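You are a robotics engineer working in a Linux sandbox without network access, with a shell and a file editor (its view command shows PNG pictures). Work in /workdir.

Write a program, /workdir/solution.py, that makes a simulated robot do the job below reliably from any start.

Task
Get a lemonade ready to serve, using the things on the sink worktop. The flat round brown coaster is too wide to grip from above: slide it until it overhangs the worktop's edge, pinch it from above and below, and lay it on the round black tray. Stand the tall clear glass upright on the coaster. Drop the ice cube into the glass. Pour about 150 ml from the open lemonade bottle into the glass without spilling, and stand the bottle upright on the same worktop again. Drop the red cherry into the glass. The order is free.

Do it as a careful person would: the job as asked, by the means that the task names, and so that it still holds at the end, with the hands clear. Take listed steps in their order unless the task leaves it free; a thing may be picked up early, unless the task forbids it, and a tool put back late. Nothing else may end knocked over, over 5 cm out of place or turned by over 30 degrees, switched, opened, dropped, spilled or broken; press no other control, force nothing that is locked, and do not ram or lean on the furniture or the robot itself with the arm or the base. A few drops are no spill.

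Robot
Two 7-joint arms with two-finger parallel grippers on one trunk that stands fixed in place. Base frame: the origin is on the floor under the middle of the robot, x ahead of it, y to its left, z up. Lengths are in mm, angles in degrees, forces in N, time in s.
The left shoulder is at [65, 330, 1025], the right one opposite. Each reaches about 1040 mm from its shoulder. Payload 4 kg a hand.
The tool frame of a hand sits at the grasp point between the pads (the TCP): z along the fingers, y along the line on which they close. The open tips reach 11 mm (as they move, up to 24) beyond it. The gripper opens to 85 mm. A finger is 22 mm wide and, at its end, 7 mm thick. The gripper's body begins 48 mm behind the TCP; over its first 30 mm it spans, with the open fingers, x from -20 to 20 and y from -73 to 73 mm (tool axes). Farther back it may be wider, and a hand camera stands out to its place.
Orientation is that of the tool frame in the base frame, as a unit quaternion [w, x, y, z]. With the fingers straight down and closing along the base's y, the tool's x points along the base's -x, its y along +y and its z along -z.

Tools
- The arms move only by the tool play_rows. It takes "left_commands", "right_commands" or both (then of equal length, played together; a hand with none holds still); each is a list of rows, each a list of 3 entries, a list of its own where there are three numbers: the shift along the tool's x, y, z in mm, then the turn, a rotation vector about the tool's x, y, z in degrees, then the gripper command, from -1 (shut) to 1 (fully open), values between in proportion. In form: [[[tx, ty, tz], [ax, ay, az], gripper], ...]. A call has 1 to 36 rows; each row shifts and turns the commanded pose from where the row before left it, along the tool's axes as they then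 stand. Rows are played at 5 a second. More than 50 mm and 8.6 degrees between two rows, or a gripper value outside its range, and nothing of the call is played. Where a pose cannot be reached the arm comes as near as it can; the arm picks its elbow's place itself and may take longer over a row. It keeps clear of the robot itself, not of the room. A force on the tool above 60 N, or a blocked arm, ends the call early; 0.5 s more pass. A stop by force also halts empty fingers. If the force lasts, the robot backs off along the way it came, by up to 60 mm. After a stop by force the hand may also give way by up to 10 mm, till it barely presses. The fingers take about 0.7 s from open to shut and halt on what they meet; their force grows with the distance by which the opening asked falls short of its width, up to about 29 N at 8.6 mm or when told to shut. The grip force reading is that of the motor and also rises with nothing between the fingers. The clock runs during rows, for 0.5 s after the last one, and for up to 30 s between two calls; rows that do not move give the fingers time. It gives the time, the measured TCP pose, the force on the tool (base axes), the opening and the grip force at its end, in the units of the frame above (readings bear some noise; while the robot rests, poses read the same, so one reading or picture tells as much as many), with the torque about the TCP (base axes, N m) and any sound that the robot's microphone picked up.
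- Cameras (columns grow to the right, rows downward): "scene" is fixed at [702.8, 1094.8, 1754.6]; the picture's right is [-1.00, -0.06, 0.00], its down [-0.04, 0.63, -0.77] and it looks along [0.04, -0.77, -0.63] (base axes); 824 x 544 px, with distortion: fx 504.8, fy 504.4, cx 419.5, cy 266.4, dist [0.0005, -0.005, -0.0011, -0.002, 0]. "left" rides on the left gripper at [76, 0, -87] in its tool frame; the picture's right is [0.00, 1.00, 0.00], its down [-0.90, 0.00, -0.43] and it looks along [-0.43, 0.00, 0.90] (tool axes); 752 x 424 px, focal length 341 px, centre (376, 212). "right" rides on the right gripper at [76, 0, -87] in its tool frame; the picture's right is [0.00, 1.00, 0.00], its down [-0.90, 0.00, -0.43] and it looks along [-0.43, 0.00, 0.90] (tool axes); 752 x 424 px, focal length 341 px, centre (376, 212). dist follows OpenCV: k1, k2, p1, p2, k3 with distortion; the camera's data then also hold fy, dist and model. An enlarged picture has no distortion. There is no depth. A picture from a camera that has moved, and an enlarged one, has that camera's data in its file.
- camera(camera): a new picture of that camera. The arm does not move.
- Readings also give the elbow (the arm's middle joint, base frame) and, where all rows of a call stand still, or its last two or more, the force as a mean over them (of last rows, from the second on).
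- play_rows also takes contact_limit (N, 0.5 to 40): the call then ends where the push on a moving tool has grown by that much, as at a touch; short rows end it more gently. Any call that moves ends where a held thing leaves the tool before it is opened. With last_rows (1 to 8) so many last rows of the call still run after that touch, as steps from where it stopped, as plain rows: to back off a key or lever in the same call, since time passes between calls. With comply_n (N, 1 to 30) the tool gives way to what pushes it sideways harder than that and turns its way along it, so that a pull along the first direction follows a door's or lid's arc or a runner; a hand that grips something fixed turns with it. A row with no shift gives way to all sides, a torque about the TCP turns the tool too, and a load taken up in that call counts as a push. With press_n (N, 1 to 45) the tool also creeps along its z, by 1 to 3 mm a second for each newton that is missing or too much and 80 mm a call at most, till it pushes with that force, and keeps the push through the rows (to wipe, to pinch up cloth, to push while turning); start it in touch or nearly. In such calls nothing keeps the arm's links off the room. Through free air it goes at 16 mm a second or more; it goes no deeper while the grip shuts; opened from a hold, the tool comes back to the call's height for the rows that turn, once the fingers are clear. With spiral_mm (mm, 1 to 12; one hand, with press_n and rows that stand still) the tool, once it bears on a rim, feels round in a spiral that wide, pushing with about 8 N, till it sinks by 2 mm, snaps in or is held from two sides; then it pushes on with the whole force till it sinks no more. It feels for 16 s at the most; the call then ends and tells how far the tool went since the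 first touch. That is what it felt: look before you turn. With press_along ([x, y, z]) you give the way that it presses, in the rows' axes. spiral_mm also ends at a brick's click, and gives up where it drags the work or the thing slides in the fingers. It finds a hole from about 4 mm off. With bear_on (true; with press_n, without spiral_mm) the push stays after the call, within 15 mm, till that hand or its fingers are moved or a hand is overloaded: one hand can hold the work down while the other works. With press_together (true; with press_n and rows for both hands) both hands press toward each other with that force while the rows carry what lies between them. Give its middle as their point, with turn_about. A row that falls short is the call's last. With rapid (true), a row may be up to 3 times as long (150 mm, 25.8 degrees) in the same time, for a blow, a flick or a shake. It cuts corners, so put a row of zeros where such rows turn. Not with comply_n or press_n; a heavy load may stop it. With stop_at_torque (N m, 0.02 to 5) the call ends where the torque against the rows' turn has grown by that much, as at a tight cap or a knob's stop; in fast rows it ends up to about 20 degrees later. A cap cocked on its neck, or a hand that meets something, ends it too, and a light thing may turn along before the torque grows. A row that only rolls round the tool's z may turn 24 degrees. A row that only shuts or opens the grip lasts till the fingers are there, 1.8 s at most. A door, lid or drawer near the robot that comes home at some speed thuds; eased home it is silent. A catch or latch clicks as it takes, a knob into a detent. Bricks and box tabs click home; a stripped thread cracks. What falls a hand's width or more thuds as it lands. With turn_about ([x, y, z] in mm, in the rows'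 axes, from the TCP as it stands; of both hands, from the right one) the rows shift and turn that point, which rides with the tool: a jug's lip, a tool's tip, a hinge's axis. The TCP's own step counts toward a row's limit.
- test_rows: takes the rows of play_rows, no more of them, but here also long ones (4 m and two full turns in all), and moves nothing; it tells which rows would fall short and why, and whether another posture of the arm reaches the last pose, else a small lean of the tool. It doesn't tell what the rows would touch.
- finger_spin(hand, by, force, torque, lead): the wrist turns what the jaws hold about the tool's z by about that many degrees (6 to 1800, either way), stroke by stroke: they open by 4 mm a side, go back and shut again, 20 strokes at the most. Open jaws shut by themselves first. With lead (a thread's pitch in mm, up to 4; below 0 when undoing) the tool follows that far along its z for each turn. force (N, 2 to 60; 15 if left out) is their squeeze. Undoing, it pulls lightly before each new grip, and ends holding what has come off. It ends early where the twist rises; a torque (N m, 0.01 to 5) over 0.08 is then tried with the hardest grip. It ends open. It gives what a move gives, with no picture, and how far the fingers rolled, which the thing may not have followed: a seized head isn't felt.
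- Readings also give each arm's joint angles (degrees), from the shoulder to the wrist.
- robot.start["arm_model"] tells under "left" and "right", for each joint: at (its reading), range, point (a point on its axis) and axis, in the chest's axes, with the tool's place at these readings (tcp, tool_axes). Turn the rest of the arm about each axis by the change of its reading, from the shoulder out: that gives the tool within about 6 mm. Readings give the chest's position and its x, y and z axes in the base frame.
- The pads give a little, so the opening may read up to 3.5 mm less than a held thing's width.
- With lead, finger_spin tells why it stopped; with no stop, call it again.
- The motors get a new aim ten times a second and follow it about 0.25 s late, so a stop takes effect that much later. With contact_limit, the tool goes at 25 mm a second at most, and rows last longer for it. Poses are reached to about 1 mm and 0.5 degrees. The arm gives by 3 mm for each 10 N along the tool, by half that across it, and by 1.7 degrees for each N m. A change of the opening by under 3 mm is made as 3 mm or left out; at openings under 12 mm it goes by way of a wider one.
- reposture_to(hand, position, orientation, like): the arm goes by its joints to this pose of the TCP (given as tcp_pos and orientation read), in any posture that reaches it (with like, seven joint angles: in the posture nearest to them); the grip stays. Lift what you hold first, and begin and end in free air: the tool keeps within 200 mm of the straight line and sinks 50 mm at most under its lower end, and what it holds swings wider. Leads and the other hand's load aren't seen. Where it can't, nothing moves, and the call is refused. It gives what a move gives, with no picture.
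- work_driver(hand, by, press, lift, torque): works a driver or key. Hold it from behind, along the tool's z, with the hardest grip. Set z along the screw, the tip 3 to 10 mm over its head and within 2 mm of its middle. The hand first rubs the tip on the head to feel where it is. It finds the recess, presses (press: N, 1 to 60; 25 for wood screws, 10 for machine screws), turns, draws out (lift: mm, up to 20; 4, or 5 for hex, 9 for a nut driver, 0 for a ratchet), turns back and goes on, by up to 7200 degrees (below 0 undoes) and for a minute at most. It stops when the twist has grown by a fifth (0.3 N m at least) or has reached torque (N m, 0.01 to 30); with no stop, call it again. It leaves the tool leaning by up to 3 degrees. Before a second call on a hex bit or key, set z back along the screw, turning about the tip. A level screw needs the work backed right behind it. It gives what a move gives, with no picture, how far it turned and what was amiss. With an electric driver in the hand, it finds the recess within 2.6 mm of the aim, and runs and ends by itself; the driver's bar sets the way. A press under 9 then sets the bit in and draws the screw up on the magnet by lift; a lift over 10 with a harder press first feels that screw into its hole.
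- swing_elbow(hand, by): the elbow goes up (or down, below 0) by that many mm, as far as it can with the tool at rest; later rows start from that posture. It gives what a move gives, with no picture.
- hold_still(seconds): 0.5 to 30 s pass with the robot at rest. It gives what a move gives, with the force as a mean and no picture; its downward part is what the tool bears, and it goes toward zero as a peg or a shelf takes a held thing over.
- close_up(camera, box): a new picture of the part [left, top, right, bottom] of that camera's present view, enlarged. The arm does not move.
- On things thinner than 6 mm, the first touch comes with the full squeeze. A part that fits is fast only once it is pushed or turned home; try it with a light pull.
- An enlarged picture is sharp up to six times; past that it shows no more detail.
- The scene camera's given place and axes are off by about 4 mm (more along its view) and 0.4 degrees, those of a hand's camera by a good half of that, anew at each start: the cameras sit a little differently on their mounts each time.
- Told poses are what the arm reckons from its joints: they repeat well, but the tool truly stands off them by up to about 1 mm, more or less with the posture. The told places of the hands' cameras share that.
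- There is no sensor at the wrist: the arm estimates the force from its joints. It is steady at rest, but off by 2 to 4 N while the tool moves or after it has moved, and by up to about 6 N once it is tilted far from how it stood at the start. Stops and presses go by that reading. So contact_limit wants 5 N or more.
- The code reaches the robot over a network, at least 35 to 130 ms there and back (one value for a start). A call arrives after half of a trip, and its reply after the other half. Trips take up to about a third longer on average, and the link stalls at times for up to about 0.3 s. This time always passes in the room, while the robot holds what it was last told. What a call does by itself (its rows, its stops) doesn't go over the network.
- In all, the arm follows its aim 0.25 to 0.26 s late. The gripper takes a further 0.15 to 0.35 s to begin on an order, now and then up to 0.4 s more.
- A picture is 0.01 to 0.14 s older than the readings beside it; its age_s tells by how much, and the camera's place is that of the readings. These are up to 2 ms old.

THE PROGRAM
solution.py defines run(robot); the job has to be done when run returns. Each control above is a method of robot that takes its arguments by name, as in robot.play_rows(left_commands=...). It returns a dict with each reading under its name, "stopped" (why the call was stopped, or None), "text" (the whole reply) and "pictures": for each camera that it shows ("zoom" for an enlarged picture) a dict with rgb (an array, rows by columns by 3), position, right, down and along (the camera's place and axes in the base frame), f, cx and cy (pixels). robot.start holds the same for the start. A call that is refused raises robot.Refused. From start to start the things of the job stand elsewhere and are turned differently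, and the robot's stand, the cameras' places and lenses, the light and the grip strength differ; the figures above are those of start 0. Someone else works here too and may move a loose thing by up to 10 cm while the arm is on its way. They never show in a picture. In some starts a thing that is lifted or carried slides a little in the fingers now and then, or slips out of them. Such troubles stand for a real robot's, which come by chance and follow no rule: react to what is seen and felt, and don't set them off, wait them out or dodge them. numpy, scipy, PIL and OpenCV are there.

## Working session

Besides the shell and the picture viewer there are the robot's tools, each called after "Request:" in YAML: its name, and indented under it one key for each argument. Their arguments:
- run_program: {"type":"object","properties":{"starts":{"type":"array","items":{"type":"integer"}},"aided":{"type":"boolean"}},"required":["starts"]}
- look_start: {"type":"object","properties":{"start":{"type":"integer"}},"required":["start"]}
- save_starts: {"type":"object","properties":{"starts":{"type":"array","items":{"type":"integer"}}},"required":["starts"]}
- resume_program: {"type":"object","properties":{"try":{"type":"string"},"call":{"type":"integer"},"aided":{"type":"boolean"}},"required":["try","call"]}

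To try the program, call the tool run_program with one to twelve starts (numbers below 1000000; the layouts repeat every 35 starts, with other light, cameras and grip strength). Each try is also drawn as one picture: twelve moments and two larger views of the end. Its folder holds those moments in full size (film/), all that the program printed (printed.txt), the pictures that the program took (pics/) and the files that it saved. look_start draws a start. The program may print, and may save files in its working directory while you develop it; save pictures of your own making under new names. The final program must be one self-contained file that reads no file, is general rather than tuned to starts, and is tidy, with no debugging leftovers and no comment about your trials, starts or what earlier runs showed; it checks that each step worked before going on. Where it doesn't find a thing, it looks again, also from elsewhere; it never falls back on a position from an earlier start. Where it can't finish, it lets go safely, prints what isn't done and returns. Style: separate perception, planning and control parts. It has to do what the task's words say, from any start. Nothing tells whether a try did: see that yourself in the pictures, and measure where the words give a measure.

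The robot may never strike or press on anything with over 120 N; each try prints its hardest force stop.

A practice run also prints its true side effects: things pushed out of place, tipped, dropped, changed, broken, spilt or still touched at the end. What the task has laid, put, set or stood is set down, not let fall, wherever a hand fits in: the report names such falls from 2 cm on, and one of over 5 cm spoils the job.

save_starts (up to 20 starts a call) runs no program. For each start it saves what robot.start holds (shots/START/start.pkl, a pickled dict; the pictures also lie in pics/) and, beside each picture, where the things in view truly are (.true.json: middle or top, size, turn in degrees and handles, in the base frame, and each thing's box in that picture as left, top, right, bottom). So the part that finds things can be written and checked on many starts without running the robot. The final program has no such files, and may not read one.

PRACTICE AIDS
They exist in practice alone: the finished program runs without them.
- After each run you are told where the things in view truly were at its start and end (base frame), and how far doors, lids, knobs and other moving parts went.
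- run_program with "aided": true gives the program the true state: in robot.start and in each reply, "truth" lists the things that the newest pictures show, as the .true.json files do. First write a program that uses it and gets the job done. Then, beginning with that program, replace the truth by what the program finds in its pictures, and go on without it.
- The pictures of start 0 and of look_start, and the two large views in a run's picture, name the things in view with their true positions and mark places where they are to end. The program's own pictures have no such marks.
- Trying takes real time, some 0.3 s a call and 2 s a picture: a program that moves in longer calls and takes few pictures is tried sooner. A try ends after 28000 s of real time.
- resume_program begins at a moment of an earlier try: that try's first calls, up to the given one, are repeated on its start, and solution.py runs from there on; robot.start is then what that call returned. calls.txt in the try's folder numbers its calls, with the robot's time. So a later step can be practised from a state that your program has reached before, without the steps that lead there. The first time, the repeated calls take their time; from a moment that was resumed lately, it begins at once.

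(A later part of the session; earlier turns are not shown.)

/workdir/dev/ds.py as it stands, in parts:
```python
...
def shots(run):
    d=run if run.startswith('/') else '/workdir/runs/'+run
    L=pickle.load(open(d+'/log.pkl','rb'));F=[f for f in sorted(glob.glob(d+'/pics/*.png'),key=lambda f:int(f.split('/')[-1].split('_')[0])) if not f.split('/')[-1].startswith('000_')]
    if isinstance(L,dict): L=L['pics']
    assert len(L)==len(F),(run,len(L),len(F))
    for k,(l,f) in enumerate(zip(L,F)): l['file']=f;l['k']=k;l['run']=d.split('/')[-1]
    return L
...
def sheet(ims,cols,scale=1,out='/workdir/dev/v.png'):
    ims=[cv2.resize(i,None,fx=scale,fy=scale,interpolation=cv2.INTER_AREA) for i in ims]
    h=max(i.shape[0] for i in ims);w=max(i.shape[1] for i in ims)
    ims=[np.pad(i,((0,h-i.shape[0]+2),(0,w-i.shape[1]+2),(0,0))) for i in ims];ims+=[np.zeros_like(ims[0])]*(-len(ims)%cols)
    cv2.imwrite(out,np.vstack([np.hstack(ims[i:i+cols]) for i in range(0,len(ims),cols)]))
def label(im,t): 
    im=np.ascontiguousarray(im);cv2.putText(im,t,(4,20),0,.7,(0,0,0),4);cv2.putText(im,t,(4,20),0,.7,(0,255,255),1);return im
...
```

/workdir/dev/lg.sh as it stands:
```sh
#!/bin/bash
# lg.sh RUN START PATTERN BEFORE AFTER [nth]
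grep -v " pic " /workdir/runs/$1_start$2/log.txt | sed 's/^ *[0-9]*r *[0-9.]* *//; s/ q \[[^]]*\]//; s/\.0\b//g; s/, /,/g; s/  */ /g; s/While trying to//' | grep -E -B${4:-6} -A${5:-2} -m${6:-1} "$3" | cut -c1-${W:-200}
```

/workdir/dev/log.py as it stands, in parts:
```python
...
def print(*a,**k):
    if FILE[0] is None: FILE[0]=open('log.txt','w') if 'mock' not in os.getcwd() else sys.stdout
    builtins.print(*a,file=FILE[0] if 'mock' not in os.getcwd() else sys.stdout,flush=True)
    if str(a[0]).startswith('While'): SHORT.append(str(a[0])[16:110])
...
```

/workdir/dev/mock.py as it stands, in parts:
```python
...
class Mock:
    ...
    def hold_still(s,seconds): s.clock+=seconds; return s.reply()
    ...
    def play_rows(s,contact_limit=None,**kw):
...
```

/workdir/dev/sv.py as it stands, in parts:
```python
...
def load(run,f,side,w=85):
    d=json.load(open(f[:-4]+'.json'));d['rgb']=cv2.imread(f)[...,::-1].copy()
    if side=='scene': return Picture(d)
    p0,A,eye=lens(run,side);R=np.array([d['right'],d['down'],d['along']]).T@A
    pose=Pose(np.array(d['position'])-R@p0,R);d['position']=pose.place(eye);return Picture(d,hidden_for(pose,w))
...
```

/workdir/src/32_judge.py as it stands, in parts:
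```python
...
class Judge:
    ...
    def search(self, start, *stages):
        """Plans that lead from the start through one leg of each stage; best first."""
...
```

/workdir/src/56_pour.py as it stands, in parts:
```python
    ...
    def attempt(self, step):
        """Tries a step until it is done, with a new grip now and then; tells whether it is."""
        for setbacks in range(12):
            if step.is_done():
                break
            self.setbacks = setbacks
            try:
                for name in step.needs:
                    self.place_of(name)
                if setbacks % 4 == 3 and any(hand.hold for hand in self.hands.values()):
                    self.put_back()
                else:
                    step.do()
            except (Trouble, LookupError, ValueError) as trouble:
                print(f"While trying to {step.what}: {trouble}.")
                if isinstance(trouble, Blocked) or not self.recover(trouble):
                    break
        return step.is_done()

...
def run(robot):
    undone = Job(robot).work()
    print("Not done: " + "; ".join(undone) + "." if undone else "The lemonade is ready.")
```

```bash
cd /workdir; for s in 167 168; do echo == $s; W=170 dev/lg.sh 024 $s "cherry into the glass" 7 1 8 | grep -v "^--"; done
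```

```text
== 167
 look 85 approach:cherry 0.77 0.04 err [562,-29,910]
390.3 r play 9 [560,-28,981] F [1,0,-1] w 56.1 0.1 
394.8 r play 19 [560,-29,936] F [0,0,0] w 56.1 0 
396.1 r play 1 [560,-29,936] F [0,0,0] w 27.9 0 
397.4 r play 1 [560,-29,936] F [0,0,0] w 22.1 0 
398.4 r play 1 [560,-29,936] F [0,0,0] w 19 7.6 
399.8 r play 3 [560,-29,964] F [1,-1,0] w 18 0 stopped in row 2 (right hand): the held thing left the tool; the commanded pose is now the measured one ['stopped in row 2 
 drop the cherry into the glass: the right hand was stopped: stopped in row 2 (right hand): the held thing left the tool; the commanded pose is now the measured one.
401.2 r play 1 [560,-29,964] F [1,-1,0] w 44.9 0.2 
 look 91 approach:cherry 0.76 0.05 err [561,-27,910]
423.7 r play 9 [561,-26,982] F [0,0,0] w 56.1 0.1 
428.1 r play 19 [561,-26,936] F [0,0,0] w 56.1 0 
429.6 r play 1 [561,-26,936] F [0,1,0] w 27.9 0.1 
430.8 r play 1 [561,-26,936] F [0,0,0] w 22.1 0 
432.1 r play 1 [561,-26,936] F [0,1,0] w 18 0.1 
433.6 r play 1 [561,-26,936] F [0,1,0] w 56.1 0 
 drop the cherry into the glass: the fingers shut to 18 mm and did not hold the cherry.
437.6 r play 8 [560,-26,1086] F [0,0,-1] w 56.1 0.1 
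 look 95 approach:cherry 0.69 0.06 err [557,-28,910]
443.4 r play 3 [550,-30,983] F [1,-1,-1] w 56.1 0.1 
447.7 r play 18 [556,-27,937] F [0,0,0] w 56.1 0 
449 r play 1 [556,-27,938] F [0,0,0] w 27.9 0.1 
450.2 r play 1 [556,-27,938] F [0,0,0] w 22.1 0.1 
451.2 r play 1 [556,-27,938] F [0,0,0] w 18 0.1 
452.7 r play 1 [556,-27,938] F [0,0,0] w 56.1 0 
 drop the cherry into the glass: the fingers shut to 18 mm and did not hold the cherry.
457.1 r play 8 [545,-34,1087] F [2,0,0] w 56.1 0 
== 168
 look 78 approach:cherry 0.71 0.05 err [608,-184,910]
338 r play 2 [607,-184,981] F [-1,1,0] w 56 0.1 
342.4 r play 19 [607,-184,935] F [1,1,1] w 56 0.2 
343.7 r play 1 [607,-184,935] F [1,1,1] w 28.1 0.1 
344.9 r play 1 [607,-184,935] F [1,0,0] w 22 0.1 
346.9 r play 1 [607,-184,935] F [0,0,0] w 17.6 0.4 
348 r play 1 [607,-184,935] F [1,0,0] w 56.4 0.1 
 drop the cherry into the glass: the fingers shut to 18 mm and did not hold the cherry.
353.2 r play 8 [607,-184,1085] F [-1,0,0] w 56.4 0.1 
 look 82 approach:cherry 0.64 0.05 err [607,-183,910]
361.5 r play 2 [606,-182,980] F [-1,1,0] w 56.4 0 
365.9 r play 19 [606,-183,935] F [0,0,1] w 56.4 0.1 
367.2 r play 1 [606,-183,935] F [0,0,1] w 28.4 0.1 
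368.2 r play 1 [606,-183,935] F [0,0,1] w 22.4 0.2 
369.1 r play 1 [606,-183,935] F [0,0,1] w 17.2 0.1 
370.5 r play 1 [606,-183,935] F [0,0,1] w 56.4 0.1 
 drop the cherry into the glass: the fingers shut to 17 mm and did not hold the cherry.
375.1 r play 8 [607,-183,1084] F [-1,0,0] w 56.4 0.2 
```

```bash
cd /workdir; for s in 167 168; do echo == $s; grep -v " pic " runs/024_start$s/log.txt | sed 's/^ *[0-9]*r *[0-9.]* *//; s/ q \[[^]]*\]//; s/\.0\b//g; s/, /,/g; s/  */ /g; s/While trying to//' | awk '/approach:cherry/{f=1} f' | grep -E "cherry|play 1 |heard" | head -48 | cut -c1-130; done; grep -h "cherry" runs/024_start168/calls.txt | head
```

```text
== 167
 look 83 approach:cherry 0.77 0.04 err [562,-28,910]
 look 85 approach:cherry 0.77 0.04 err [562,-29,910]
396.1 r play 1 [560,-29,936] F [0,0,0] w 27.9 0 
397.4 r play 1 [560,-29,936] F [0,0,0] w 22.1 0 
398.4 r play 1 [560,-29,936] F [0,0,0] w 19 7.6 
 drop the cherry into the glass: the right hand was stopped: stopped in row 2 (right hand): the held thing left the tool; the comm
401.2 r play 1 [560,-29,964] F [1,-1,0] w 44.9 0.2 
 inspect 87 cherry [560. -29. 910.] True 0.78 0.09 [561,-29,910]
 look 89 approach:cherry 0.76 0.06 err [561,-27,910]
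 look 91 approach:cherry 0.76 0.05 err [561,-27,910]
429.6 r play 1 [561,-26,936] F [0,1,0] w 27.9 0.1 
430.8 r play 1 [561,-26,936] F [0,0,0] w 22.1 0 
432.1 r play 1 [561,-26,936] F [0,1,0] w 18 0.1 
433.6 r play 1 [561,-26,936] F [0,1,0] w 56.1 0 
 drop the cherry into the glass: the fingers shut to 18 mm and did not hold the cherry.
 look 93 approach:cherry 0.67 0.04 err [558,-27,910]
 look 95 approach:cherry 0.69 0.06 err [557,-28,910]
449 r play 1 [556,-27,938] F [0,0,0] w 27.9 0.1 
450.2 r play 1 [556,-27,938] F [0,0,0] w 22.1 0.1 
451.2 r play 1 [556,-27,938] F [0,0,0] w 18 0.1 
452.7 r play 1 [556,-27,938] F [0,0,0] w 56.1 0 
 drop the cherry into the glass: the fingers shut to 18 mm and did not hold the cherry.
 look 97 approach:cherry 0.82 0.04 err [559,-25,910]
 look 99 approach:cherry 0.81 0.05 err [559,-25,910]
477.5 l play 1 [558,-26,937] F [0,-1,2] w 28.6 0 
478.8 l play 1 [558,-26,936] F [0,-1,2] w 22.4 0.1 
479.8 l play 1 [558,-26,936] F [0,-1,2] w 18.7 3.7 
494.8 l play 1 [715,155,1108] F [0,0,0] w 36.4 0.1 ['heard: thud']
523.5 l play 1 [598,604,1011] F [0,-1,0] w 85.3 0.1 
527.4 l play 1 [618,602,1011] F [-1,-2,1] w 57.5 36.7 
545.6 r play 1 [292,-658,1269] F [1,0,-1] w 84.7 0 
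556.2 l play 1 [751,263,1078] F [-1,-1,-3] w 57.5 36.5 
563.1 l play 1 [756,281,1052] F [0,-1,-2] w 57.5 36.7 
564.3 l play 1 [756,282,1052] F [0,0,-2] w 57.5 36.3 
565.4 l play 1 [756,282,1054] F [0,0,-3] w 57.5 36.3 
566.6 l play 1 [756,283,1055] F [1,0,-4] w 57.5 36.8 
567.9 l play 1 [757,283,1057] F [-1,0,-3] w 57.5 36.5 
569 l play 1 [757,284,1058] F [0,0,-3] w 57.5 36.4 
570.2 l play 1 [756,285,1058] F [1,-1,-3] w 57.5 36.4 
571.6 l play 1 [756,286,1060] F [1,-2,-2] w 57.5 36.4 
572.8 l play 1 [757,286,1061] F [1,-1,-3] w 57.5 36.3 
574 l play 1 [757,287,1062] F [-1,0,-3] w 57.5 36.6 
575.2 l play 1 [757,287,1064] F [0,1,-3] w 57.5 36.9 
576.4 l play 1 [757,288,1065] F [0,0,-3] w 57.5 36.4 
577.6 l play 1 [758,288,1066] F [-1,0,-3] w 57.5 36.4 
578.8 l play 1 [758,289,1067] F [0,0,-3] w 57.5 36 
580 l play 1 [758,289,1069] F [0,-1,-3] w 57.5 36.3 
581.3 l play 1 [758,289,1070] F [0,0,-2] w 57.5 36 
== 168
 look 76 approach:cherry 0.72 0.05 err [609,-183,910]
 look 78 approach:cherry 0.71 0.05 err [608,-184,910]
343.7 r play 1 [607,-184,935] F [1,1,1] w 28.1 0.1 
344.9 r play 1 [607,-184,935] F [1,0,0] w 22 0.1 
346.9 r play 1 [607,-184,935] F [0,0,0] w 17.6 0.4 
348 r play 1 [607,-184,935] F [1,0,0] w 56.4 0.1 
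 drop the cherry into the glass: the fingers shut to 18 mm and did not hold the cherry.
 look 80 approach:cherry 0.65 0.06 err [606,-185,910]
 look 82 approach:cherry 0.64 0.05 err [607,-183,910]
367.2 r play 1 [606,-183,935] F [0,0,1] w 28.4 0.1 
368.2 r play 1 [606,-183,935] F [0,0,1] w 22.4 0.2 
369.1 r play 1 [606,-183,935] F [0,0,1] w 17.2 0.1 
370.5 r play 1 [606,-183,935] F [0,0,1] w 56.4 0.1 
 drop the cherry into the glass: the fingers shut to 17 mm and did not hold the cherry.
 look 84 approach:cherry 0.63 0.04 err [607,-179,910]
 look 86 approach:cherry 0.62 0.05 err [606,-178,910]
388.2 r play 1 [605,-178,935] F [-1,0,1] w 28.4 0.1 
389.1 r play 1 [605,-178,935] F [-1,0,1] w 22.4 0 
390.3 r play 1 [605,-178,935] F [-1,0,1] w 18.8 2.9 
404.3 r play 1 [772,-14,1104] F [-1,0,0] w 37.2 0 ['heard: thud']
442.5 l play 1 [598,333,1011] F [-4,1,0] w 85.2 0.1 
446.2 l play 1 [612,319,1011] F [-3,2,-1] w 58.4 33.1 
465.1 l play 1 [800,100,1078] F [-2,-1,-4] w 58.4 33.9 
471.4 l play 1 [804,118,1052] F [-2,-2,-4] w 58.4 33.5 
472.6 l play 1 [803,119,1053] F [0,-1,-3] w 58.4 33.6 
473.6 l play 1 [803,120,1053] F [0,-1,-3] w 58.4 33.4 
474.6 l play 1 [803,120,1053] F [0,-1,-3] w 58.4 33.3 
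475.6 l play 1 [803,119,1054] F [-1,-1,-3] w 58.4 33.7 
476.6 l play 1 [803,120,1054] F [-1,-1,-3] w 58.4 33.9 
477.6 l play 1 [803,120,1054] F [-1,-1,-3] w 58.4 33.9 
478.6 l play 1 [803,118,1051] F [-1,-1,-5] w 58.4 34.1 
488.2 l play 1 [803,118,1052] F [-1,-1,-5] w 58.4 33.6 
488.9 l play 1 [803,119,1054] F [-1,-1,-3] w 58.4 33 
489.9 l play 1 [803,119,1054] F [-2,-1,-3] w 58.4 33.6 
490.9 l play 1 [803,119,1054] F [-2,-1,-3] w 58.4 33.4 
492 l play 1 [803,117,1051] F [-1,0,-3] w 58.4 33.7 
501.5 l play 1 [803,117,1052] F [0,-1,-4] w 58.4 33.9 
502.3 l play 1 [803,119,1053] F [-1,-1,-4] w 58.4 33.9 
503.3 l play 1 [804,120,1054] F [-1,-2,-2] w 58.4 34.2 
504.4 l play 1 [804,120,1054] F [-1,-2,-2] w 58.4 33.8 
505.4 l play 1 [804,120,1054] F [-1,-2,-2] w 58.4 33.6 
506.4 l play 1 [803,117,1051] F [0,-1,-2] w 58.4 33.5 
516 l play 1 [803,118,1052] F [-1,-2,-2] w 58.4 33.8 
516.7 l play 1 [804,118,1054] F [1,-3,-3] w 58.4 33.8 
517.7 l play 1 [803,119,1054] F [2,-3,-3] w 58.4 33.4 
518.7 l play 1 [803,119,1054] F [2,-3,-3] w 58.4 34.3 
519.8 l play 1 [803,117,1051] F [0,-2,-2] w 58.4 34 
547.5 l play 1 [800,100,1077] F [-1,-4,-5] w 58.4 33.5 
```

```bash
cd /workdir; python - <<'E'
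import re,glob
# all cherry grips: sequences 28 -> 22 -> x
for f in sorted(glob.glob('runs/0[12]*/log.txt')):
    rows=[]
    for l in open(f):
        m=re.search(r'([\d.]+) ([lr]) (\w+) +(\d+) (\[[^]]*\]) F \[[^]]*\] w ([\d.-]+) ([\d.-]+)',l)
        if m: rows.append((m.group(2),float(m.group(1)),float(m.group(6)),float(m.group(7)),m.group(5),m.group(4),'stop' in l))
    mx=max([r[3] for r in rows] or [0])
    for i in range(len(rows)-4):
        if 27<rows[i][2]<29 and 21<rows[i+1][2]<23 and rows[i][5]=='1':
            print(f[5:-8],'max',mx,'z',rows[i][4].split(',')[-1],'dt %.1f'%(rows[i+2][1]-rows[i+1][1]),[(r[2],r[3]) for r in rows[i+1:i+6]],'STOP' if rows[i+3][6] else '')
E
```

```text
020_start0 max 29.4 z  935] dt 1.2 [(22.4, 0.1), (19.9, 5.5), (19.9, 5.4), (19.9, 4.9), (19.9, 5.4)] 
020_start10 max 20.3 z  936] dt 0.9 [(22.3, 0.2), (20.2, 3.7), (20.2, 4.2), (20.2, 3.8), (20.2, 3.9)] 
020_start14 max 28.4 z  936] dt 1.2 [(22.3, 0.1), (19.6, 5.0), (19.6, 4.5), (19.6, 4.4), (19.6, 4.4)] 
020_start2 max 32.2 z  935] dt 1.2 [(22.4, 0.0), (20.0, 5.9), (20.0, 6.6), (20.0, 5.8), (20.0, 5.8)] 
020_start21 max 43.2 z  934] dt 1.0 [(22.0, 0.6), (20.0, 5.0), (19.7, 4.6), (20.0, 5.1), (20.0, 5.2)] 
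020_start22 max 37.0 z  935] dt 1.0 [(22.4, 0.0), (19.6, 5.5), (19.6, 5.6), (19.6, 5.7), (19.6, 5.6)] 
020_start26 max 36.4 z  936] dt 1.2 [(21.4, 0.2), (19.5, 4.9), (19.5, 4.7), (19.5, 4.6), (19.5, 5.1)] 
020_start30 max 30.4 z  935] dt 1.0 [(22.1, 0.0), (20.0, 4.3), (20.0, 3.9), (20.0, 4.4), (20.0, 4.1)] 
020_start4 max 39.1 z  936] dt 1.0 [(21.6, 0.0), (20.1, 5.9), (19.5, 5.1), (19.5, 4.7), (19.5, 5.4)] 
020_start6 max 24.6 z  936] dt 1.5 [(22.0, 0.1), (19.6, 6.8), (19.6, 7.0), (19.6, 6.8), (19.6, 6.5)] 
021_start106 max 20.4 z  935] dt 1.2 [(22.4, 0.1), (19.9, 4.1), (19.9, 4.3), (19.9, 3.2), (19.9, 3.8)] 
021_start108 max 20.4 z  937] dt 1.2 [(22.4, 0.0), (19.9, 4.2), (19.9, 4.3), (19.9, 4.1), (19.9, 4.3)] 
021_start109 max 36.3 z  936] dt 1.2 [(21.6, 0.0), (17.6, 0.0), (55.5, 0.1), (55.5, 0.1), (55.5, 0.0)] 
021_start109 max 36.3 z  936] dt 1.2 [(21.6, 0.1), (19.2, 3.3), (19.2, 4.0), (19.2, 3.5), (19.2, 3.2)] 
021_start112 max 28.1 z  938] dt 1.2 [(22.4, 0.1), (20.0, 5.5), (20.0, 6.1), (20.0, 5.4), (20.0, 5.6)] 
021_start113 max 40.4 z  934] dt 1.4 [(22.0, 0.1), (19.6, 7.4), (19.6, 7.4), (19.6, 7.7), (19.6, 7.8)] 
021_start114 max 34.0 z  936] dt 1.2 [(22.3, 0.1), (19.6, 6.2), (19.6, 5.8), (19.6, 5.8), (19.6, 6.0)] 
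021_start116 max 33.9 z  938] dt 1.1 [(22.4, 0.1), (17.3, 0.0), (56.3, 0.0), (56.3, 0.0), (56.3, 0.0)] 
021_start116 max 33.9 z  936] dt 1.1 [(22.4, 0.0), (19.2, 4.4), (19.2, 3.9), (19.2, 4.4), (19.2, 4.0)] 
021_start117 max 41.0 z  936] dt 1.2 [(22.0, 0.1), (19.8, 8.1), (19.8, 8.4), (19.8, 8.5), (19.8, 7.8)] 
021_start118 max 34.3 z  938] dt 1.0 [(22.4, 0.1), (20.0, 7.0), (20.0, 6.3), (19.6, 6.6), (19.6, 6.1)] 
021_start120 max 38.3 z  936] dt 1.0 [(21.6, 0.0), (19.9, 5.7), (19.9, 5.5), (19.9, 5.5), (19.9, 5.9)] 
021_start131 max 35.2 z  936] dt 0.9 [(22.4, 0.0), (19.2, 4.5), (19.2, 4.6), (19.2, 5.0), (19.2, 4.0)] 
024_start156 max 22.6 z  937] dt 0.9 [(22.2, 0.0), (19.9, 4.5), (19.5, 4.0), (19.5, 4.0), (19.5, 4.2)] 
024_start157 max 35.1 z  936] dt 1.0 [(22.4, 0.0), (19.6, 5.8), (19.6, 5.5), (19.6, 5.8), (19.2, 4.4)] 
024_start158 max 23.3 z  939] dt 1.1 [(22.4, 0.0), (19.2, 4.1), (19.2, 4.5), (19.2, 4.1), (19.2, 3.7)] 
024_start159 max 45.5 z  935] dt 1.2 [(22.4, 0.0), (19.6, 6.7), (19.3, 5.6), (19.3, 5.3), (18.8, 4.5)] 
024_start160 max 32.1 z  935] dt 1.0 [(22.1, 0.1), (19.2, 5.6), (19.2, 6.2), (19.2, 5.6), (19.2, 5.4)] 
024_start163 max 40.3 z  936] dt 1.2 [(22.4, 0.0), (19.5, 7.4), (19.5, 6.9), (19.5, 6.5), (19.5, 6.3)] 
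024_start164 max 29.3 z  938] dt 1.0 [(22.1, 0.1), (20.0, 4.6), (19.5, 3.1), (19.5, 3.9), (19.5, 3.6)] 
024_start165 max 34.4 z  935] dt 1.1 [(22.4, 0.1), (19.6, 5.3), (19.6, 5.8), (19.6, 5.4), (19.6, 5.6)] 
024_start167 max 39.3 z  936] dt 1.0 [(22.1, 0.0), (19.0, 7.6), (18.0, 0.0), (44.9, 0.2), (84.7, 0.0)] STOP
024_start167 max 39.3 z  936] dt 1.3 [(22.1, 0.0), (18.0, 0.1), (56.1, 0.0), (56.1, 0.1), (56.1, 0.1)] 
024_start167 max 39.3 z  938] dt 1.0 [(22.1, 0.1), (18.0, 0.1), (56.1, 0.0), (56.1, 0.0), (84.7, 0.1)] 
024_start167 max 39.3 z  937] dt 1.0 [(22.4, 0.1), (18.7, 3.7), (18.7, 4.1), (18.7, 3.9), (18.7, 4.4)] 
024_start168 max 34.3 z  935] dt 2.0 [(22.0, 0.1), (17.6, 0.4), (56.4, 0.1), (56.4, 0.1), (56.4, 0.1)] 
024_start168 max 34.3 z  935] dt 0.9 [(22.4, 0.2), (17.2, 0.1), (56.4, 0.1), (56.4, 0.2), (56.4, 0.0)] 
024_start168 max 34.3 z  935] dt 1.2 [(22.4, 0.0), (18.8, 2.9), (18.8, 2.7), (18.8, 3.5), (18.8, 2.4)] 
024_start169 max 43.5 z  938] dt 1.2 [(22.4, 0.0), (19.2, 6.2), (19.2, 6.5), (19.2, 6.5), (19.2, 6.2)] 
024_start171 max 41.3 z  936] dt 1.9 [(22.4, 0.0), (19.5, 6.6), (19.5, 7.2), (19.5, 6.9), (19.5, 7.0)] 
```

```bash
cd /workdir; cat dev/ds.py; sed -n 1,110p src/34_moves.py; cat src/05_things.py
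```

```text
"""Dataset of the pictures taken in aided runs."""
import sys,glob,pickle,json,cv2,numpy as np; sys.path.insert(0,'/workdir'); sys.path.insert(0,'/workdir/dev')
def shots(run):
    d=run if run.startswith('/') else '/workdir/runs/'+run
    L=pickle.load(open(d+'/log.pkl','rb'));F=[f for f in sorted(glob.glob(d+'/pics/*.png'),key=lambda f:int(f.split('/')[-1].split('_')[0])) if not f.split('/')[-1].startswith('000_')]
    if isinstance(L,dict): L=L['pics']
    assert len(L)==len(F),(run,len(L),len(F))
    for k,(l,f) in enumerate(zip(L,F)): l['file']=f;l['k']=k;l['run']=d.split('/')[-1]
    return L
def data(l):
    d=json.load(open(l['file'][:-4]+'.json'));d['rgb']=cv2.imread(l['file'])[...,::-1].copy();return d
def sheet(ims,cols,scale=1,out='/workdir/dev/v.png'):
    ims=[cv2.resize(i,None,fx=scale,fy=scale,interpolation=cv2.INTER_AREA) for i in ims]
    h=max(i.shape[0] for i in ims);w=max(i.shape[1] for i in ims)
    ims=[np.pad(i,((0,h-i.shape[0]+2),(0,w-i.shape[1]+2),(0,0))) for i in ims];ims+=[np.zeros_like(ims[0])]*(-len(ims)%cols)
    cv2.imwrite(out,np.vstack([np.hstack(ims[i:i+cols]) for i in range(0,len(ims),cols)]))
def label(im,t): 
    im=np.ascontiguousarray(im);cv2.putText(im,t,(4,20),0,.7,(0,0,0),4);cv2.putText(im,t,(4,20),0,.7,(0,255,255),1);return im
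if __name__=='__main__':
    L=shots(sys.argv[1]);ks=[int(k) for k in sys.argv[4:]]
    sheet([label(cv2.imread(L[k]['file']),'%d %s'%(k,L[k]['tag'])) for k in ks],int(sys.argv[2]),float(sys.argv[3]))


def sighting(target, R, below, distance):
    """The pose with axes R whose camera has the target at this distance, so many degrees under the fingers' line."""
    ray = np.array([-np.sin(np.radians(below)), 0.0, np.cos(np.radians(below))])
    return holding(EYE + distance * ray, target, R)


def lowest_corner(opening, pitch):
    """In the tool frame: the middle of the fingertips' lower edge, for a hand that is pitched down."""
    return np.array([-11.0 if pitch < 90 else 0.0, 0.0, fingertip(opening)])


def pad_point(opening, pitch, height):
    """In the tool frame: the point that lies so high over the fingertips' lower edge, and best within the pads."""
    inward, p = np.interp(pitch, (50, 70, 90), (0.7 * height, 0.85 * height, 11.0)), np.radians(pitch)
    return np.array([inward - 11.0, 0.0, fingertip(opening) - (height - inward * np.cos(p)) / np.sin(p)])


def station(side, arm):
    """A plan that has an idle hand out of the other arm's way."""
    outward = 55.0 if side == "left" else -55.0
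    pose = Pose(arm.shoulder + heading(outward) * 400 + UP * 245, aim(outward, 70))
    return Plan(side, (pose,), (arm.postures_for([pose])[0],), legs=(Leg([pose]),))


@dataclass
class Tilt:
    """Poses of the hand that tip the bottle about its lip over the glass."""
    hold: Hold
    glass: np.ndarray
    azimuth: float     # where the hand points
    sense: float       # +1 tips the bottle's mouth to the hand's right

    ANGLES = (0, 30, 45, 60, 75, 90, 110)
    SHORT = (100, 40, 10, 8, 7, 7, 7)          # of the lip, before the middle of the glass
    ABOVE = (140, 110, 75, 38, 24, 20, 20)     # of the lip, over the rim

    @property
    def flow(self):
        return heading(self.azimuth - 90 * self.sense)

    def lip(self, angle):
        short, above = np.interp(angle, self.ANGLES, self.SHORT), np.interp(angle, self.ANGLES, self.ABOVE)
        return self.glass - self.flow * short + UP * (GLASS_HEIGHT + above)

    def pose(self, angle):
        lip = UP * BOTTLE_HEIGHT + heading(self.hold.azimuth - 90 * self.sense) * (MOUTH_RADIUS - 2)
        R = turn(heading(self.azimuth), self.sense * angle) @ self.hold.level(self.azimuth)
        return holding(self.hold.point(lip), self.lip(angle), R)

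    def poses(self, begin, end):
        between = [angle for angle in self.ANGLES if min(begin, end) < angle < max(begin, end)]
        return [self.pose(angle) for angle in sorted(between, reverse=end < begin) + [end]]


class Dosing:
    """Decides how the bottle is tipped, from the amounts that are seen in the glass after each step."""

    YIELD, WEIR = 25.0, 15.0    # ml that a degree frees; ml that flow in a step at one degree over the brim

    def __init__(self, amount):
        self.amount, self.gain = amount, 0.0

    def note(self, amount):
        self.amount, self.gain = amount, float(np.clip(amount - self.amount, 0.0, 18.0))

    def is_enough(self):
        """Whether the stream that is still under way makes up what is missing."""
        return self.amount + 0.7 * self.gain >= SERVING

    def step(self):
        """Degrees by which to tip on, for a flow that dwindles as the glass fills."""
        wanted = float(np.clip((SERVING - self.amount) / 3, 4.0, 12.0))
        return wanted / self.YIELD + 0.6 * (wanted - self.gain) / self.WEIR


class Moves:
    """The ways in which each thing can be handled. A stage yields the legs that might follow a plan."""

    TOP_GRASPS = (  # the pitch; that of the look before, and its sight line, oblique because steel glares from above
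        (40, 40, 12), (50, 50, 4), (90, 90, 38), (82, 82, 44), (68, 50, 4), (90, 50, 4))
    FITS = (  # room between the pads, margin, how far off the thing's middle (of its width), and the cost of that
        (36, MARGIN, 0, 0.0), (20, MARGIN, 0, 0.7), (11, 0.0, 0, 2.5), (11, 0.0, -0.3, 4.0), (11, 0.0, 0.3, 4.0))
    FORK_OPENING, PINCH_OPENING, LAY_OPENING = 55.0, 50.0, 26.0
    RESTS_INSIDE = 15.0    # of the coaster's middle, behind the worktop's edge
    LIFT = 66.0            # of a carried thing's foot: it clears the tray's rim even if the thing slides a little

    def __init__(self, arms, world):
        self.arms, self.world = arms, world

    def azimuths(self, side, place, widest, step):
        """Directions in which a hand may point at a place, with their turn from the arm's own."""
        outward = azimuth_of(place - self.arms[side].shoulder)
        return [(outward + swing, abs(swing)) for swing in np.arange(-widest, widest + 1, step)]

    def reach_cost(self, side, place):
        return apart(place, self.arms[side].shoulder) / 400

    # ---- a free hand ----

    def views(self, target, azimuth, elevation, distance):
        """Poses from which the camera sees a target, as nearly as they may in this direction."""
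        def stage(plan):
            for swing, nearer, below in itertools.product(range(-45, 46, 15), (1.0, 0.85, 1.2), (20, 10)):
                pose = sighting(target, aim(azimuth + swing, elevation - below), below, distance * nearer)
                yield Leg([pose], abs(swing) / 15 + abs(1 - nearer) * 6 + (below < 20) * 0.5
                          + self.reach_cost(plan.side, target))
        return stage


# Sizes of the things, in mm.
WORKTOP_HEIGHT, WORKTOP_DEPTH = 910.0, 610.0
TRAY_RADIUS, TRAY_RIM, TRAY_FLOOR = 175.0, 24.0, 4.0
COASTER_RADIUS, COASTER_THICKNESS = 50.0, 6.0
GLASS_RADIUS, GLASS_HEIGHT, GLASS_FLOOR = 32.0, 150.0, 14.0
GLASS_BORE = (27.5, 29.5)    # inner radius at the floor and at the rim
BOTTLE_RADIUS, BOTTLE_HEIGHT, MOUTH_RADIUS = 33.0, 232.0, 12.5
ICE_SIDE, ICE_HEIGHT = 26.0, 24.0
CHERRY_RADIUS = 10.0
WIDTHS = {"coaster": COASTER_THICKNESS, "glass": 2 * GLASS_RADIUS, "bottle": 2 * BOTTLE_RADIUS, "ice": ICE_SIDE,
          "cherry": 2 * CHERRY_RADIUS}
MASSES = {"glass": 0.3, "bottle": 0.55}      # kg
SERVING = 150.0                              # ml
DISPLACES = {"ice": 15.0, "cherry": 4.0}     # ml
```

```bash
cd /workdir; grep -n "" runs/024_start168/calls.txt | sed -n '125,175p' | cut -c1-120; ls runs/024_start168/pics | sed -n '75,90p'; cat runs/024_start168/printed.txt
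```

```text
125:125 228.6 s test_rows
126:126 229.5 s play_rows
127:127 229.6 s camera
128:128 230.8 s play_rows
129:129 230.8 s camera
130:130 232.2 s play_rows
131:131 232.2 s camera
132:132 233.6 s play_rows
133:133 233.7 s camera
134:134 235.2 s play_rows
135:135 235.3 s camera
136:136 236.8 s play_rows
137:137 236.9 s camera
138:138 237.1 s camera
139:139 237.4 s close_up
140:140 238.7 s play_rows
141:141 238.8 s camera
142:142 239.9 s play_rows
143:143 240.0 s camera
144:144 241.2 s play_rows
145:145 241.3 s camera
146:146 242.5 s play_rows
147:147 242.5 s camera
148:148 243.7 s play_rows
149:149 243.8 s camera
150:150 250.0 s play_rows
151:151 251.2 s play_rows
152:152 253.1 s play_rows
153:153 253.2 s camera
154:154 253.4 s close_up
155:155 254.1 s camera
156:156 254.3 s close_up
157:157 263.8 s test_rows
158:158 270.9 s play_rows
159:159 271.3 s test_rows
160:160 274.1 s play_rows
161:161 274.3 s test_rows
162:162 274.3 s camera
163:163 274.6 s close_up
164:164 277.8 s play_rows
165:165 277.8 s camera
166:166 278.0 s close_up
167:167 281.6 s play_rows
168:168 285.8 s play_rows
169:169 287.1 s play_rows
170:170 287.6 s test_rows
171:171 288.8 s play_rows
172:172 295.1 s play_rows
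173:173 295.1 s camera
174:174 295.3 s close_up
175:175 295.9 s close_up
113_zoom.json
113_zoom.png
119_left.json
119_left.png
120_zoom.json
120_zoom.png
128_right.json
128_right.png
129_zoom.json
129_zoom.png
131_right.json
131_right.png
132_zoom.json
132_zoom.png
134_right.json
134_right.png
UNDONE; []; ml 152; clock 632; drop the cherry into the glass: the fingers shut to 18 mm and did not hold the cherry.; drop the cherry into the glass: the fingers shut to 17 mm and did not hold the cherry.
```

```bash
cd /workdir; python - <<'E'
import sys;sys.path.insert(0,'dev')
from ds import *
ims=[]
for run,ks in(('024_start168',(77,79,81,83,85,87)),('024_start167',(84,86,88,92,96,100))):
    L=shots(run)
    for k in ks:
        im=cv2.imread(L[k]['file']);h,w=im.shape[:2]
        # find red blob
        f=im.astype(float);r=f[...,2]/(f.sum(-1)+30);r=cv2.GaussianBlur(r,(0,0),4);y,x=np.unravel_index(r.argmax(),r.shape)
        c=cv2.getRectSubPix(im,(160,160),(float(x),float(y)))
        ims.append(label(cv2.resize(c,(210,210)),'%s %d'%(run[-3:],k)))
sheet(ims,6)
E
sed -n 110,190p src/34_moves.py; grep -n "def fingertip" -A22 src/*.py | cut -d- -f3- | head -50
```

```text
    @staticmethod
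    def transits(goal):
        """Ways to a pose: straight, or up, across and down."""
        def stage(plan):
            now = plan.poses[-1]
            yield Leg([goal])
            for height in (1130.0, 1210.0, 1290.0):
                over = [pose.at_height(max(height, pose.p[2])) for pose in (now, goal)]
                yield Leg(over + [goal], height / 2000)
                yield Leg([over[0], Pose(over[1].p, now.R), over[1], goal], 0.2 + height / 2000)
        return stage

    def heights(self, pose):
        """Poses in free air near this one, at which the arm can change its posture."""
        def stage(plan):
            inward = unit(vec(self.arms[plan.side].shoulder - pose.p, 0.0))
            for pull, height, lean in itertools.product((0, 80, 160, 240, -80), (1270, 1210, 1130), (0, 25)):
                high = Pose(pose.p + inward * pull, turn(np.cross(UP, inward), lean) @ pose.R)
                deep = max(0.0, self.world.worktop.coordinates(high.p)[0] - 150)
                yield Leg([high.at_height(max(height, pose.p[2]))],
                          abs(pull) / 200 + deep / 100 + (1270 - height) / 60 + lean / 15)
        return stage

    # ---- the coaster ----

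    def forks(self, slant):
        """Two fingertips are stood behind the coaster, to draw it to the edge at this slant."""
        place, azimuth = self.world.places["coaster"], self.world.worktop.azimuth + slant
        seated = np.sqrt(COASTER_RADIUS ** 2 - (self.FORK_OPENING / 2) ** 2)

        def stage(plan):
            for pitch in (75, 88, 60, 50):
                start = holding(lowest_corner(self.FORK_OPENING, pitch),
                                place + heading(azimuth) * (seated + 20) + UP * 1.5, aim(azimuth, pitch))
                touching = start.moved(-heading(azimuth) * (20 - 4.5 / np.tan(np.radians(pitch))))
                poses = [start.moved(-heading(azimuth) * back + UP * rise)
                         for back, rise in ((130, 130), (70, 60), (0, 25), (0, 0))]
                yield Leg(poses, abs(pitch - 75) / 30 + abs(slant) / 30 + self.reach_cost(plan.side, place),
                          self.FORK_OPENING, ("coaster",), takes=Hold.of("coaster", place, touching), looks=3)
        return stage

    def draws(self, plan):
        now, worktop = plan.poses[-1], self.world.worktop
        pull = -heading(plan.hold.azimuth)
        inside = worktop.coordinates(now.place(plan.hold.foot))[0]
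        end = now.moved(pull * (inside - self.RESTS_INSIDE) / (-pull @ heading(worktop.azimuth)))
        from_corner = worktop.coordinates(end.place(plan.hold.foot))[1] - worktop.right_end
        if from_corner > 28:
            yield Leg([end], max(0.0, 75 - from_corner) / 30, self.FORK_OPENING, carries=plan.hold)

    def leaves(self, plan):
        ahead = heading(plan.hold.azimuth)
        clear = plan.poses[-1].moved(ahead * 8)
        yield Leg([clear, clear.moved(UP * 30), clear.moved(UP * 110 - ahead * 50)], 0.0, self.FORK_OPENING,
                  ("coaster",))

    def pinches(self, plan):
        """A level hand takes the overhang by its faces, with the lower finger clear of the worktop."""
        place, worktop = self.world.places["coaster"], self.world.worktop
        inside = worktop.coordinates(place)[0]
        for slant, roll in itertools.product(range(-50, 51, 10), (90, -90)):
            a = np.radians(slant)
            short = max(24.0, (inside + 5 + 11 * abs(np.sin(a))) / np.cos(a))
            if short < COASTER_RADIUS - 10:
                azimuth = worktop.azimuth + slant
                pinch = holding(UP * fingertip(0), place + UP * COASTER_THICKNESS / 2 - heading(azimuth) * short,
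                                aim(azimuth, 0, roll))
                before = pinch.backed(45)
                yield Leg([before.moved(UP * 120), before, pinch], short / 12 + self.reach_cost(plan.side, place),
                          self.PINCH_OPENING, ("coaster",), takes=Hold.of("coaster", place, pinch), looks=1)

    def lays(self, plan):
        """The coaster comes down on the tray with its far edge first."""
        hold, now, goal = plan.hold, plan.poses[-1], self.world.places["tray"] + UP * TRAY_FLOOR
        far_edge = hold.point(heading(hold.azimuth) * COASTER_RADIUS)
        for (azimuth, swing), lift in itertools.product(self.azimuths(plan.side, goal, 60, 15), (80, 200)):
            R = turn(heading(azimuth + 90), 40) @ hold.level(azimuth)
            down = holding(far_edge, goal + heading(azimuth) * COASTER_RADIUS + UP * 3, R)
            yield Leg([now.moved(UP * lift), down.moved(UP * (lift - 15) - heading(azimuth) * 50), down],
                      swing / 60 + lift / 400, COASTER_THICKNESS, carries=hold)
src/15_world.py:133:def fingertip(opening):
    """How far the fingers reach beyond the TCP: they swing forward as they shut."""
    return float(np.sqrt(57.5 ** 2 - (opening / 2 - 5.7) ** 2) - 33.0)


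def corners(xs, ys, zs):
    return np.array(list(itertools.product(xs, ys, zs)), float)


def finger_parts(opening, side):
    """Corners of a finger's pad, of its back and of its linkage."""
    half, tip = opening / 2, fingertip(opening)
    parts = (corners((-11, 11), (half, half + 7), (tip, tip - 20)),
             corners((-14, 14), (half + 14,), (tip - 22,)),
             corners((-14, 14), (half + 31,), (tip - 45,)),
             corners((-18, 18), (62 + 0.2 * half,), (-64 - 0.55 * half,)))
    return [part * [1, side, 1] for part in parts]


@lru_cache
def hand_points(opening):
    """Points on the surface of hand and wrist; the pads come first."""
    left, right = finger_parts(opening, 1), finger_parts(opening, -1)
```

View /workdir/dev/v.png

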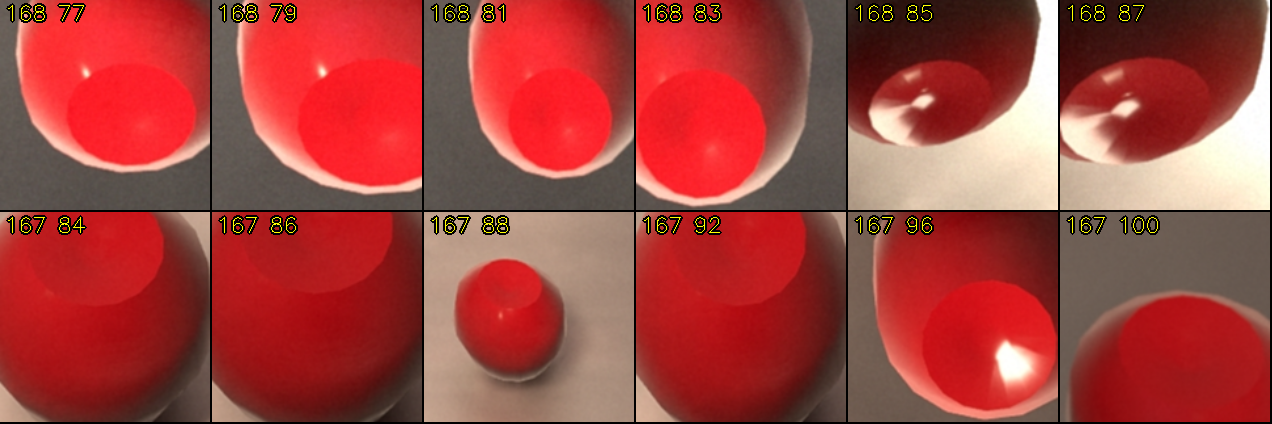

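```bash
cd /workdir; python - <<'E'
import sys;sys.path.insert(0,'dev')
from ds import *
ims=[]
for run,ks in(('024_start168',(79,81,83,85,87)),('024_start167',(86,88,92,96,100))):
    L=shots(run)
    for k in ks:
        im=cv2.imread(L[k]['file']);h,w=im.shape[:2]
        c=im[:,max(0,w//2-h//2):w//2+h//2]
        ims.append(label(cv2.resize(c,(250,250)),'%s %d'%(run[-3:],k)))
sheet(ims,5)
E
sed -n 190,325p src/34_moves.py | grep -n "def top_grasps" -A52 | cut -d- -f2-; cat shots/0/*scene*.true.json 2>/dev/null | python -c "
import json,sys
d=json.load(sys.stdin)
for t in (d if isinstance(d,list) else d['things']):
    if 'cherry' in t['name']: print(t)" ; ls shots/0 shots/0/pics
```

```text
90:    def top_grasps(self, name):
        place, width = self.world.places[name], WIDTHS[name]
        middle = place + UP * SHAPES[name][0][1] / 2

        def stage(plan):
            outward = azimuth_of(place - self.arms[plan.side].shoulder)
            azimuths = [(azimuth, swing / 90) for azimuth, swing in self.azimuths(plan.side, place, 120, 20)]
            if name == "ice":
                azimuths = [(self.world.ice_yaw + quarter + off,
                             abs(off) / 10 + abs(wrap(self.world.ice_yaw + quarter + off - outward)) / 90)
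                            for quarter in range(0, 360, 90) for off in (0, -12, 12, -26, 26)]
            for (azimuth, cost), (pitch, view_pitch, below) in itertools.product(azimuths, self.TOP_GRASPS):
                R = aim(azimuth, pitch)
                poses = [sighting(middle, aim(azimuth, view_pitch), below, distance) for distance in (260, 190)]
                cost += (pitch - view_pitch) / 60 + self.reach_cost(plan.side, place)
                cost += abs(pitch - 50) / 80 if name == "ice" else (90 - pitch) / 15
                for room, margin, off, tight in self.FITS:
                    grasp = holding(pad_point(width, pitch, middle[2] - place[2] - 2.0),
                                    middle + heading(azimuth) * off * width, R)
                    yield Leg(poses + [grasp.backed(45), grasp], cost + tight, width + room, (name, "coaster"),
                              takes=Hold.of(name, place, grasp), margin=margin)
        return stage

    def drops(self, plan):
        """The thing is brought to where the camera sees the glass's floor, then near the glass and over its mouth."""
        hold, start, glass = plan.hold, self.lifted(plan), self.world.places["glass"]
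        middle = hold.point(UP * SHAPES[hold.name][0][1] / 2)
        taken = np.degrees(np.arcsin(-hold.upright[2, 2]))
        for (azimuth, swing), pitch in itertools.product(self.azimuths(plan.side, glass, 60, 20), (30, 40, 50, 65)):
            view = sighting(glass + UP * 30, aim(azimuth, 23), 22, 320)
            over = holding(middle, glass + UP * (GLASS_HEIGHT + 24), aim(azimuth, pitch))
            near = over.moved(-heading(azimuth) * 75 + UP * 15)
            high = [pose.at_height(near.p[2] + 80) for pose in (start, view)]
            for way, more in ([start], 0.0), ([start, high[0]], 0.4), ([start, *high], 0.8):
                yield Leg(way + [view, near, over], swing / 60 + abs(pitch - taken) / 60 + more, WIDTHS[hold.name],
                          ("coaster",), hold, margin=0.0 if more else MARGIN)

    # ---- free places ----

    def free_places(self, name, near):
        """Places on the worktop where a thing would stand well apart from the others, nearest first."""
        worktop = self.world.worktop
        places = np.array([worktop.at(inward, leftward) for inward in range(80, 420, 40)
                           for leftward in range(-600, 600, 40)])
        room = np.minimum(self.world.gap_to_things(places, (name,)), worktop.margin(places) + 30)
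        room = np.minimum(room, gap_to_cylinder(places, self.world.places["tray"], TRAY_RADIUS, TRAY_RIM) + 30)
        return sorted(places[room > 100], key=lambda place: apart(place, near))
shots/0:
pics
start.pkl

shots/0/pics:
000_left.json
000_left.png
000_left.true.json
000_right.json
000_right.png
000_right.true.json
000_scene.json
000_scene.png
000_scene.true.jsonTraceback (most recent call last):
  File "<string>", line 3, in <module>
    d=json.load(sys.stdin)
    return loads(fp.read(),
        cls=cls, object_hook=object_hook,
        parse_float=parse_float, parse_int=parse_int,
        parse_constant=parse_constant, object_pairs_hook=object_pairs_hook, **kw)
    return _default_decoder.decode(s)
           ~~~~~~~~~~~~~~~~~~~~~~~^^^
    obj, end = self.raw_decode(s, idx=_w(s, 0).end())
               ~~~~~~~~~~~~~~~^^^^^^^^^^^^^^^^^^^^^^^
    raise JSONDecodeError("Expecting value", s, err.value) from None
json.decoder.JSONDecodeError: Expecting value: line 1 column 1 (char 0)
```

View /workdir/dev/v.png

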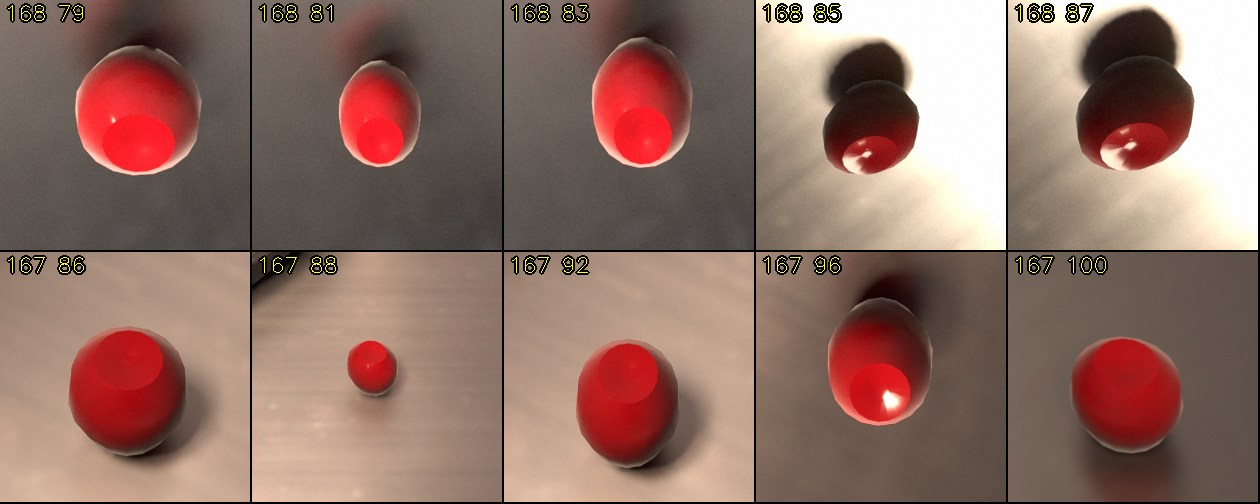

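```bash
cd /workdir; for s in 168 167 159 156; do t=$(grep -v " pic " runs/024_start$s/log.txt | grep -B1 -m1 -E " w (27\.[0-9]|28\.[0-9]) " | head -1); echo $s $t | cut -c1-110; tt=$(echo $t | awk '{print $3}'); grep " $tt s" runs/024_start$s/calls.txt; done
cat > dev/exp7.py <<'E'
import numpy as np
def run(robot):
    s=robot.start
    side=min(('left','right'),key=lambda k:s[k+'_tcp_pos'][2])
    def to(o,n=1):
        r=robot.play_rows(**{side+'_commands':[[[0,0,0],[0,0,0],2*o/85-1]]*n});return r[side+'_gripper_width'],r[side+'_finger_force']
    to(28)
    out=[]
    for o in np.arange(21.0,14.9,-0.3):
        a=to(o+4);b=to(o);c=robot.hold_still(seconds=1.0)
        out.append('%.1f:%.1f|%.1f/%.1f,%.1f'%(o,a[0],b[0],b[1],c[side+'_finger_force']))
    print(side,' '.join(out))
E
cp solution.py dev/solution_run024.py; cp dev/exp7.py solution.py
```

```text
168 1229r 5.1 342.4 r play 19 [607, -184, 935] F [1, 1, 1] w 56.0 0.2 q [14, 40, 0, 69, 0, 71, 61]
197 342.4 s play_rows
167 1225r 5.3 394.8 r play 19 [560, -29, 936] F [0, 0, 0] w 56.1 0.0 q [26, 43, -10, 64, 7, 73, -4]
212 394.8 s play_rows
159 1179r 4.5 345.6 r play 19 [611, -129, 935] F [-1, -2, 2] w 56.3 0.1 q [10, 45, -23, 63, 16, 75, -10]
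182 345.6 s play_rows
156 1154r 4.9 309.1 r play 19 [559, -131, 936] F [0, 0, 0] w 56.6 0.1 q [-1, 43, -43, 76, 29, 72, -22]
197 309.1 s play_rows
```

```bash
cd /workdir; cat dev/truth.py | cut -c1-220 | head -70; head -30 dev/exp6.py | cut -c1-200; cat dev/build.sh
```

```text
# ---- mock only: truth instead of perception ----
def true_room():
    az=TRUE['top']['yaw']+90; tray=true_foot('tray'); return World(Worktop(vec(tray,910)-heading(az)*242,az,-550,655),{'tray':tray})
def find_room(pictures): return true_room()
def find_clutter(world,pictures): return replace(world,clutter=[(true_foot(k),60.,280.) for k in('spray','soap')])
def sightings(world,name,pictures,centre=None):
    p=true_foot(name)+np.r_[np.random.normal(0,1,2),0]
    hidden=name in('ice','cherry') and apart(p,true_foot('glass'))<30
    return [Sighting(.0 if (centre is not None and apart(p,centre)>MOVED_BY*1.2) or hidden else .8,p,int(round(TRUE['ice']['yaw']%90/7.5))%12)]
def novelty(*a): return 9.
def find_eye(p): return EYE
def _read(self,picture):
    v=JOB[0].link.robot.seen_volume()
    self.has_risen=v>=5;return None if v<5 else v+sum(x for k,x in DISPLACES.items() if apart(true_foot(k),true_foot('glass'))<30)+np.random.normal(0,1.2)
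Gauge.read=_read;Gauge.__init__=lambda *a:None
def find_slide(p,pose,hold,sideways):
    d=(pose.local(JOB[0].link.robot.W.places[hold.name])-hold.foot)@hold.upright.T
    return d*UP if abs(d[2])>(30 if hold.name=='bottle' and sideways<10 else 3.5) else np.zeros(3)
_P=Picture.__init__
def _init(self,data,hidden=()): Camera.__init__(self,data);self.free=np.ones((424,752),np.float32)
Picture.__init__=_init

def work(self):
    self.survey()
    for name in ('bottle','glass'):
        for _ in range(3):
            try:
                plans=self.planner().shift(name,self.world.places[name])
                hand,leg=self.approach(name,plans);hand.move(leg.poses,SLOW);base=hand.pose
                for dz in (0,14,30,48,0):
                    hand.move([base.moved(UP*dz)],SLOW)
                    try: hand.take(leg.takes)
                    except Trouble: continue
                    CUR['tag']='held:%s:%d'%(name,dz);hand.picture();hand.open_to(OPEN)
                hand.take(leg.takes);CUR['tag']='held:%s:0'%name;hand.picture()
                hand.move([base.moved(UP*48)],STEADY);hand.picture()
                for dx,a in((-60,15),(-30,-20),(0,0)):
                    hand.move([Pose(base.p+UP*48+heading(leg.takes.azimuth)*dx,turn(UP,a)@base.R)],STEADY);hand.picture()
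                hand.feel(base.moved(-UP*15));hand.open_to(OPEN);hand.move([hand.pose.backed(90),hand.pose.backed(130).moved(UP*60)]);break
            except Trouble as e: print('While trying to exp',e)
    return []
Job.work=work
#!/bin/bash
cd /workdir; cat src/*.py "$@" > solution.py; python3 -m py_compile solution.py
```

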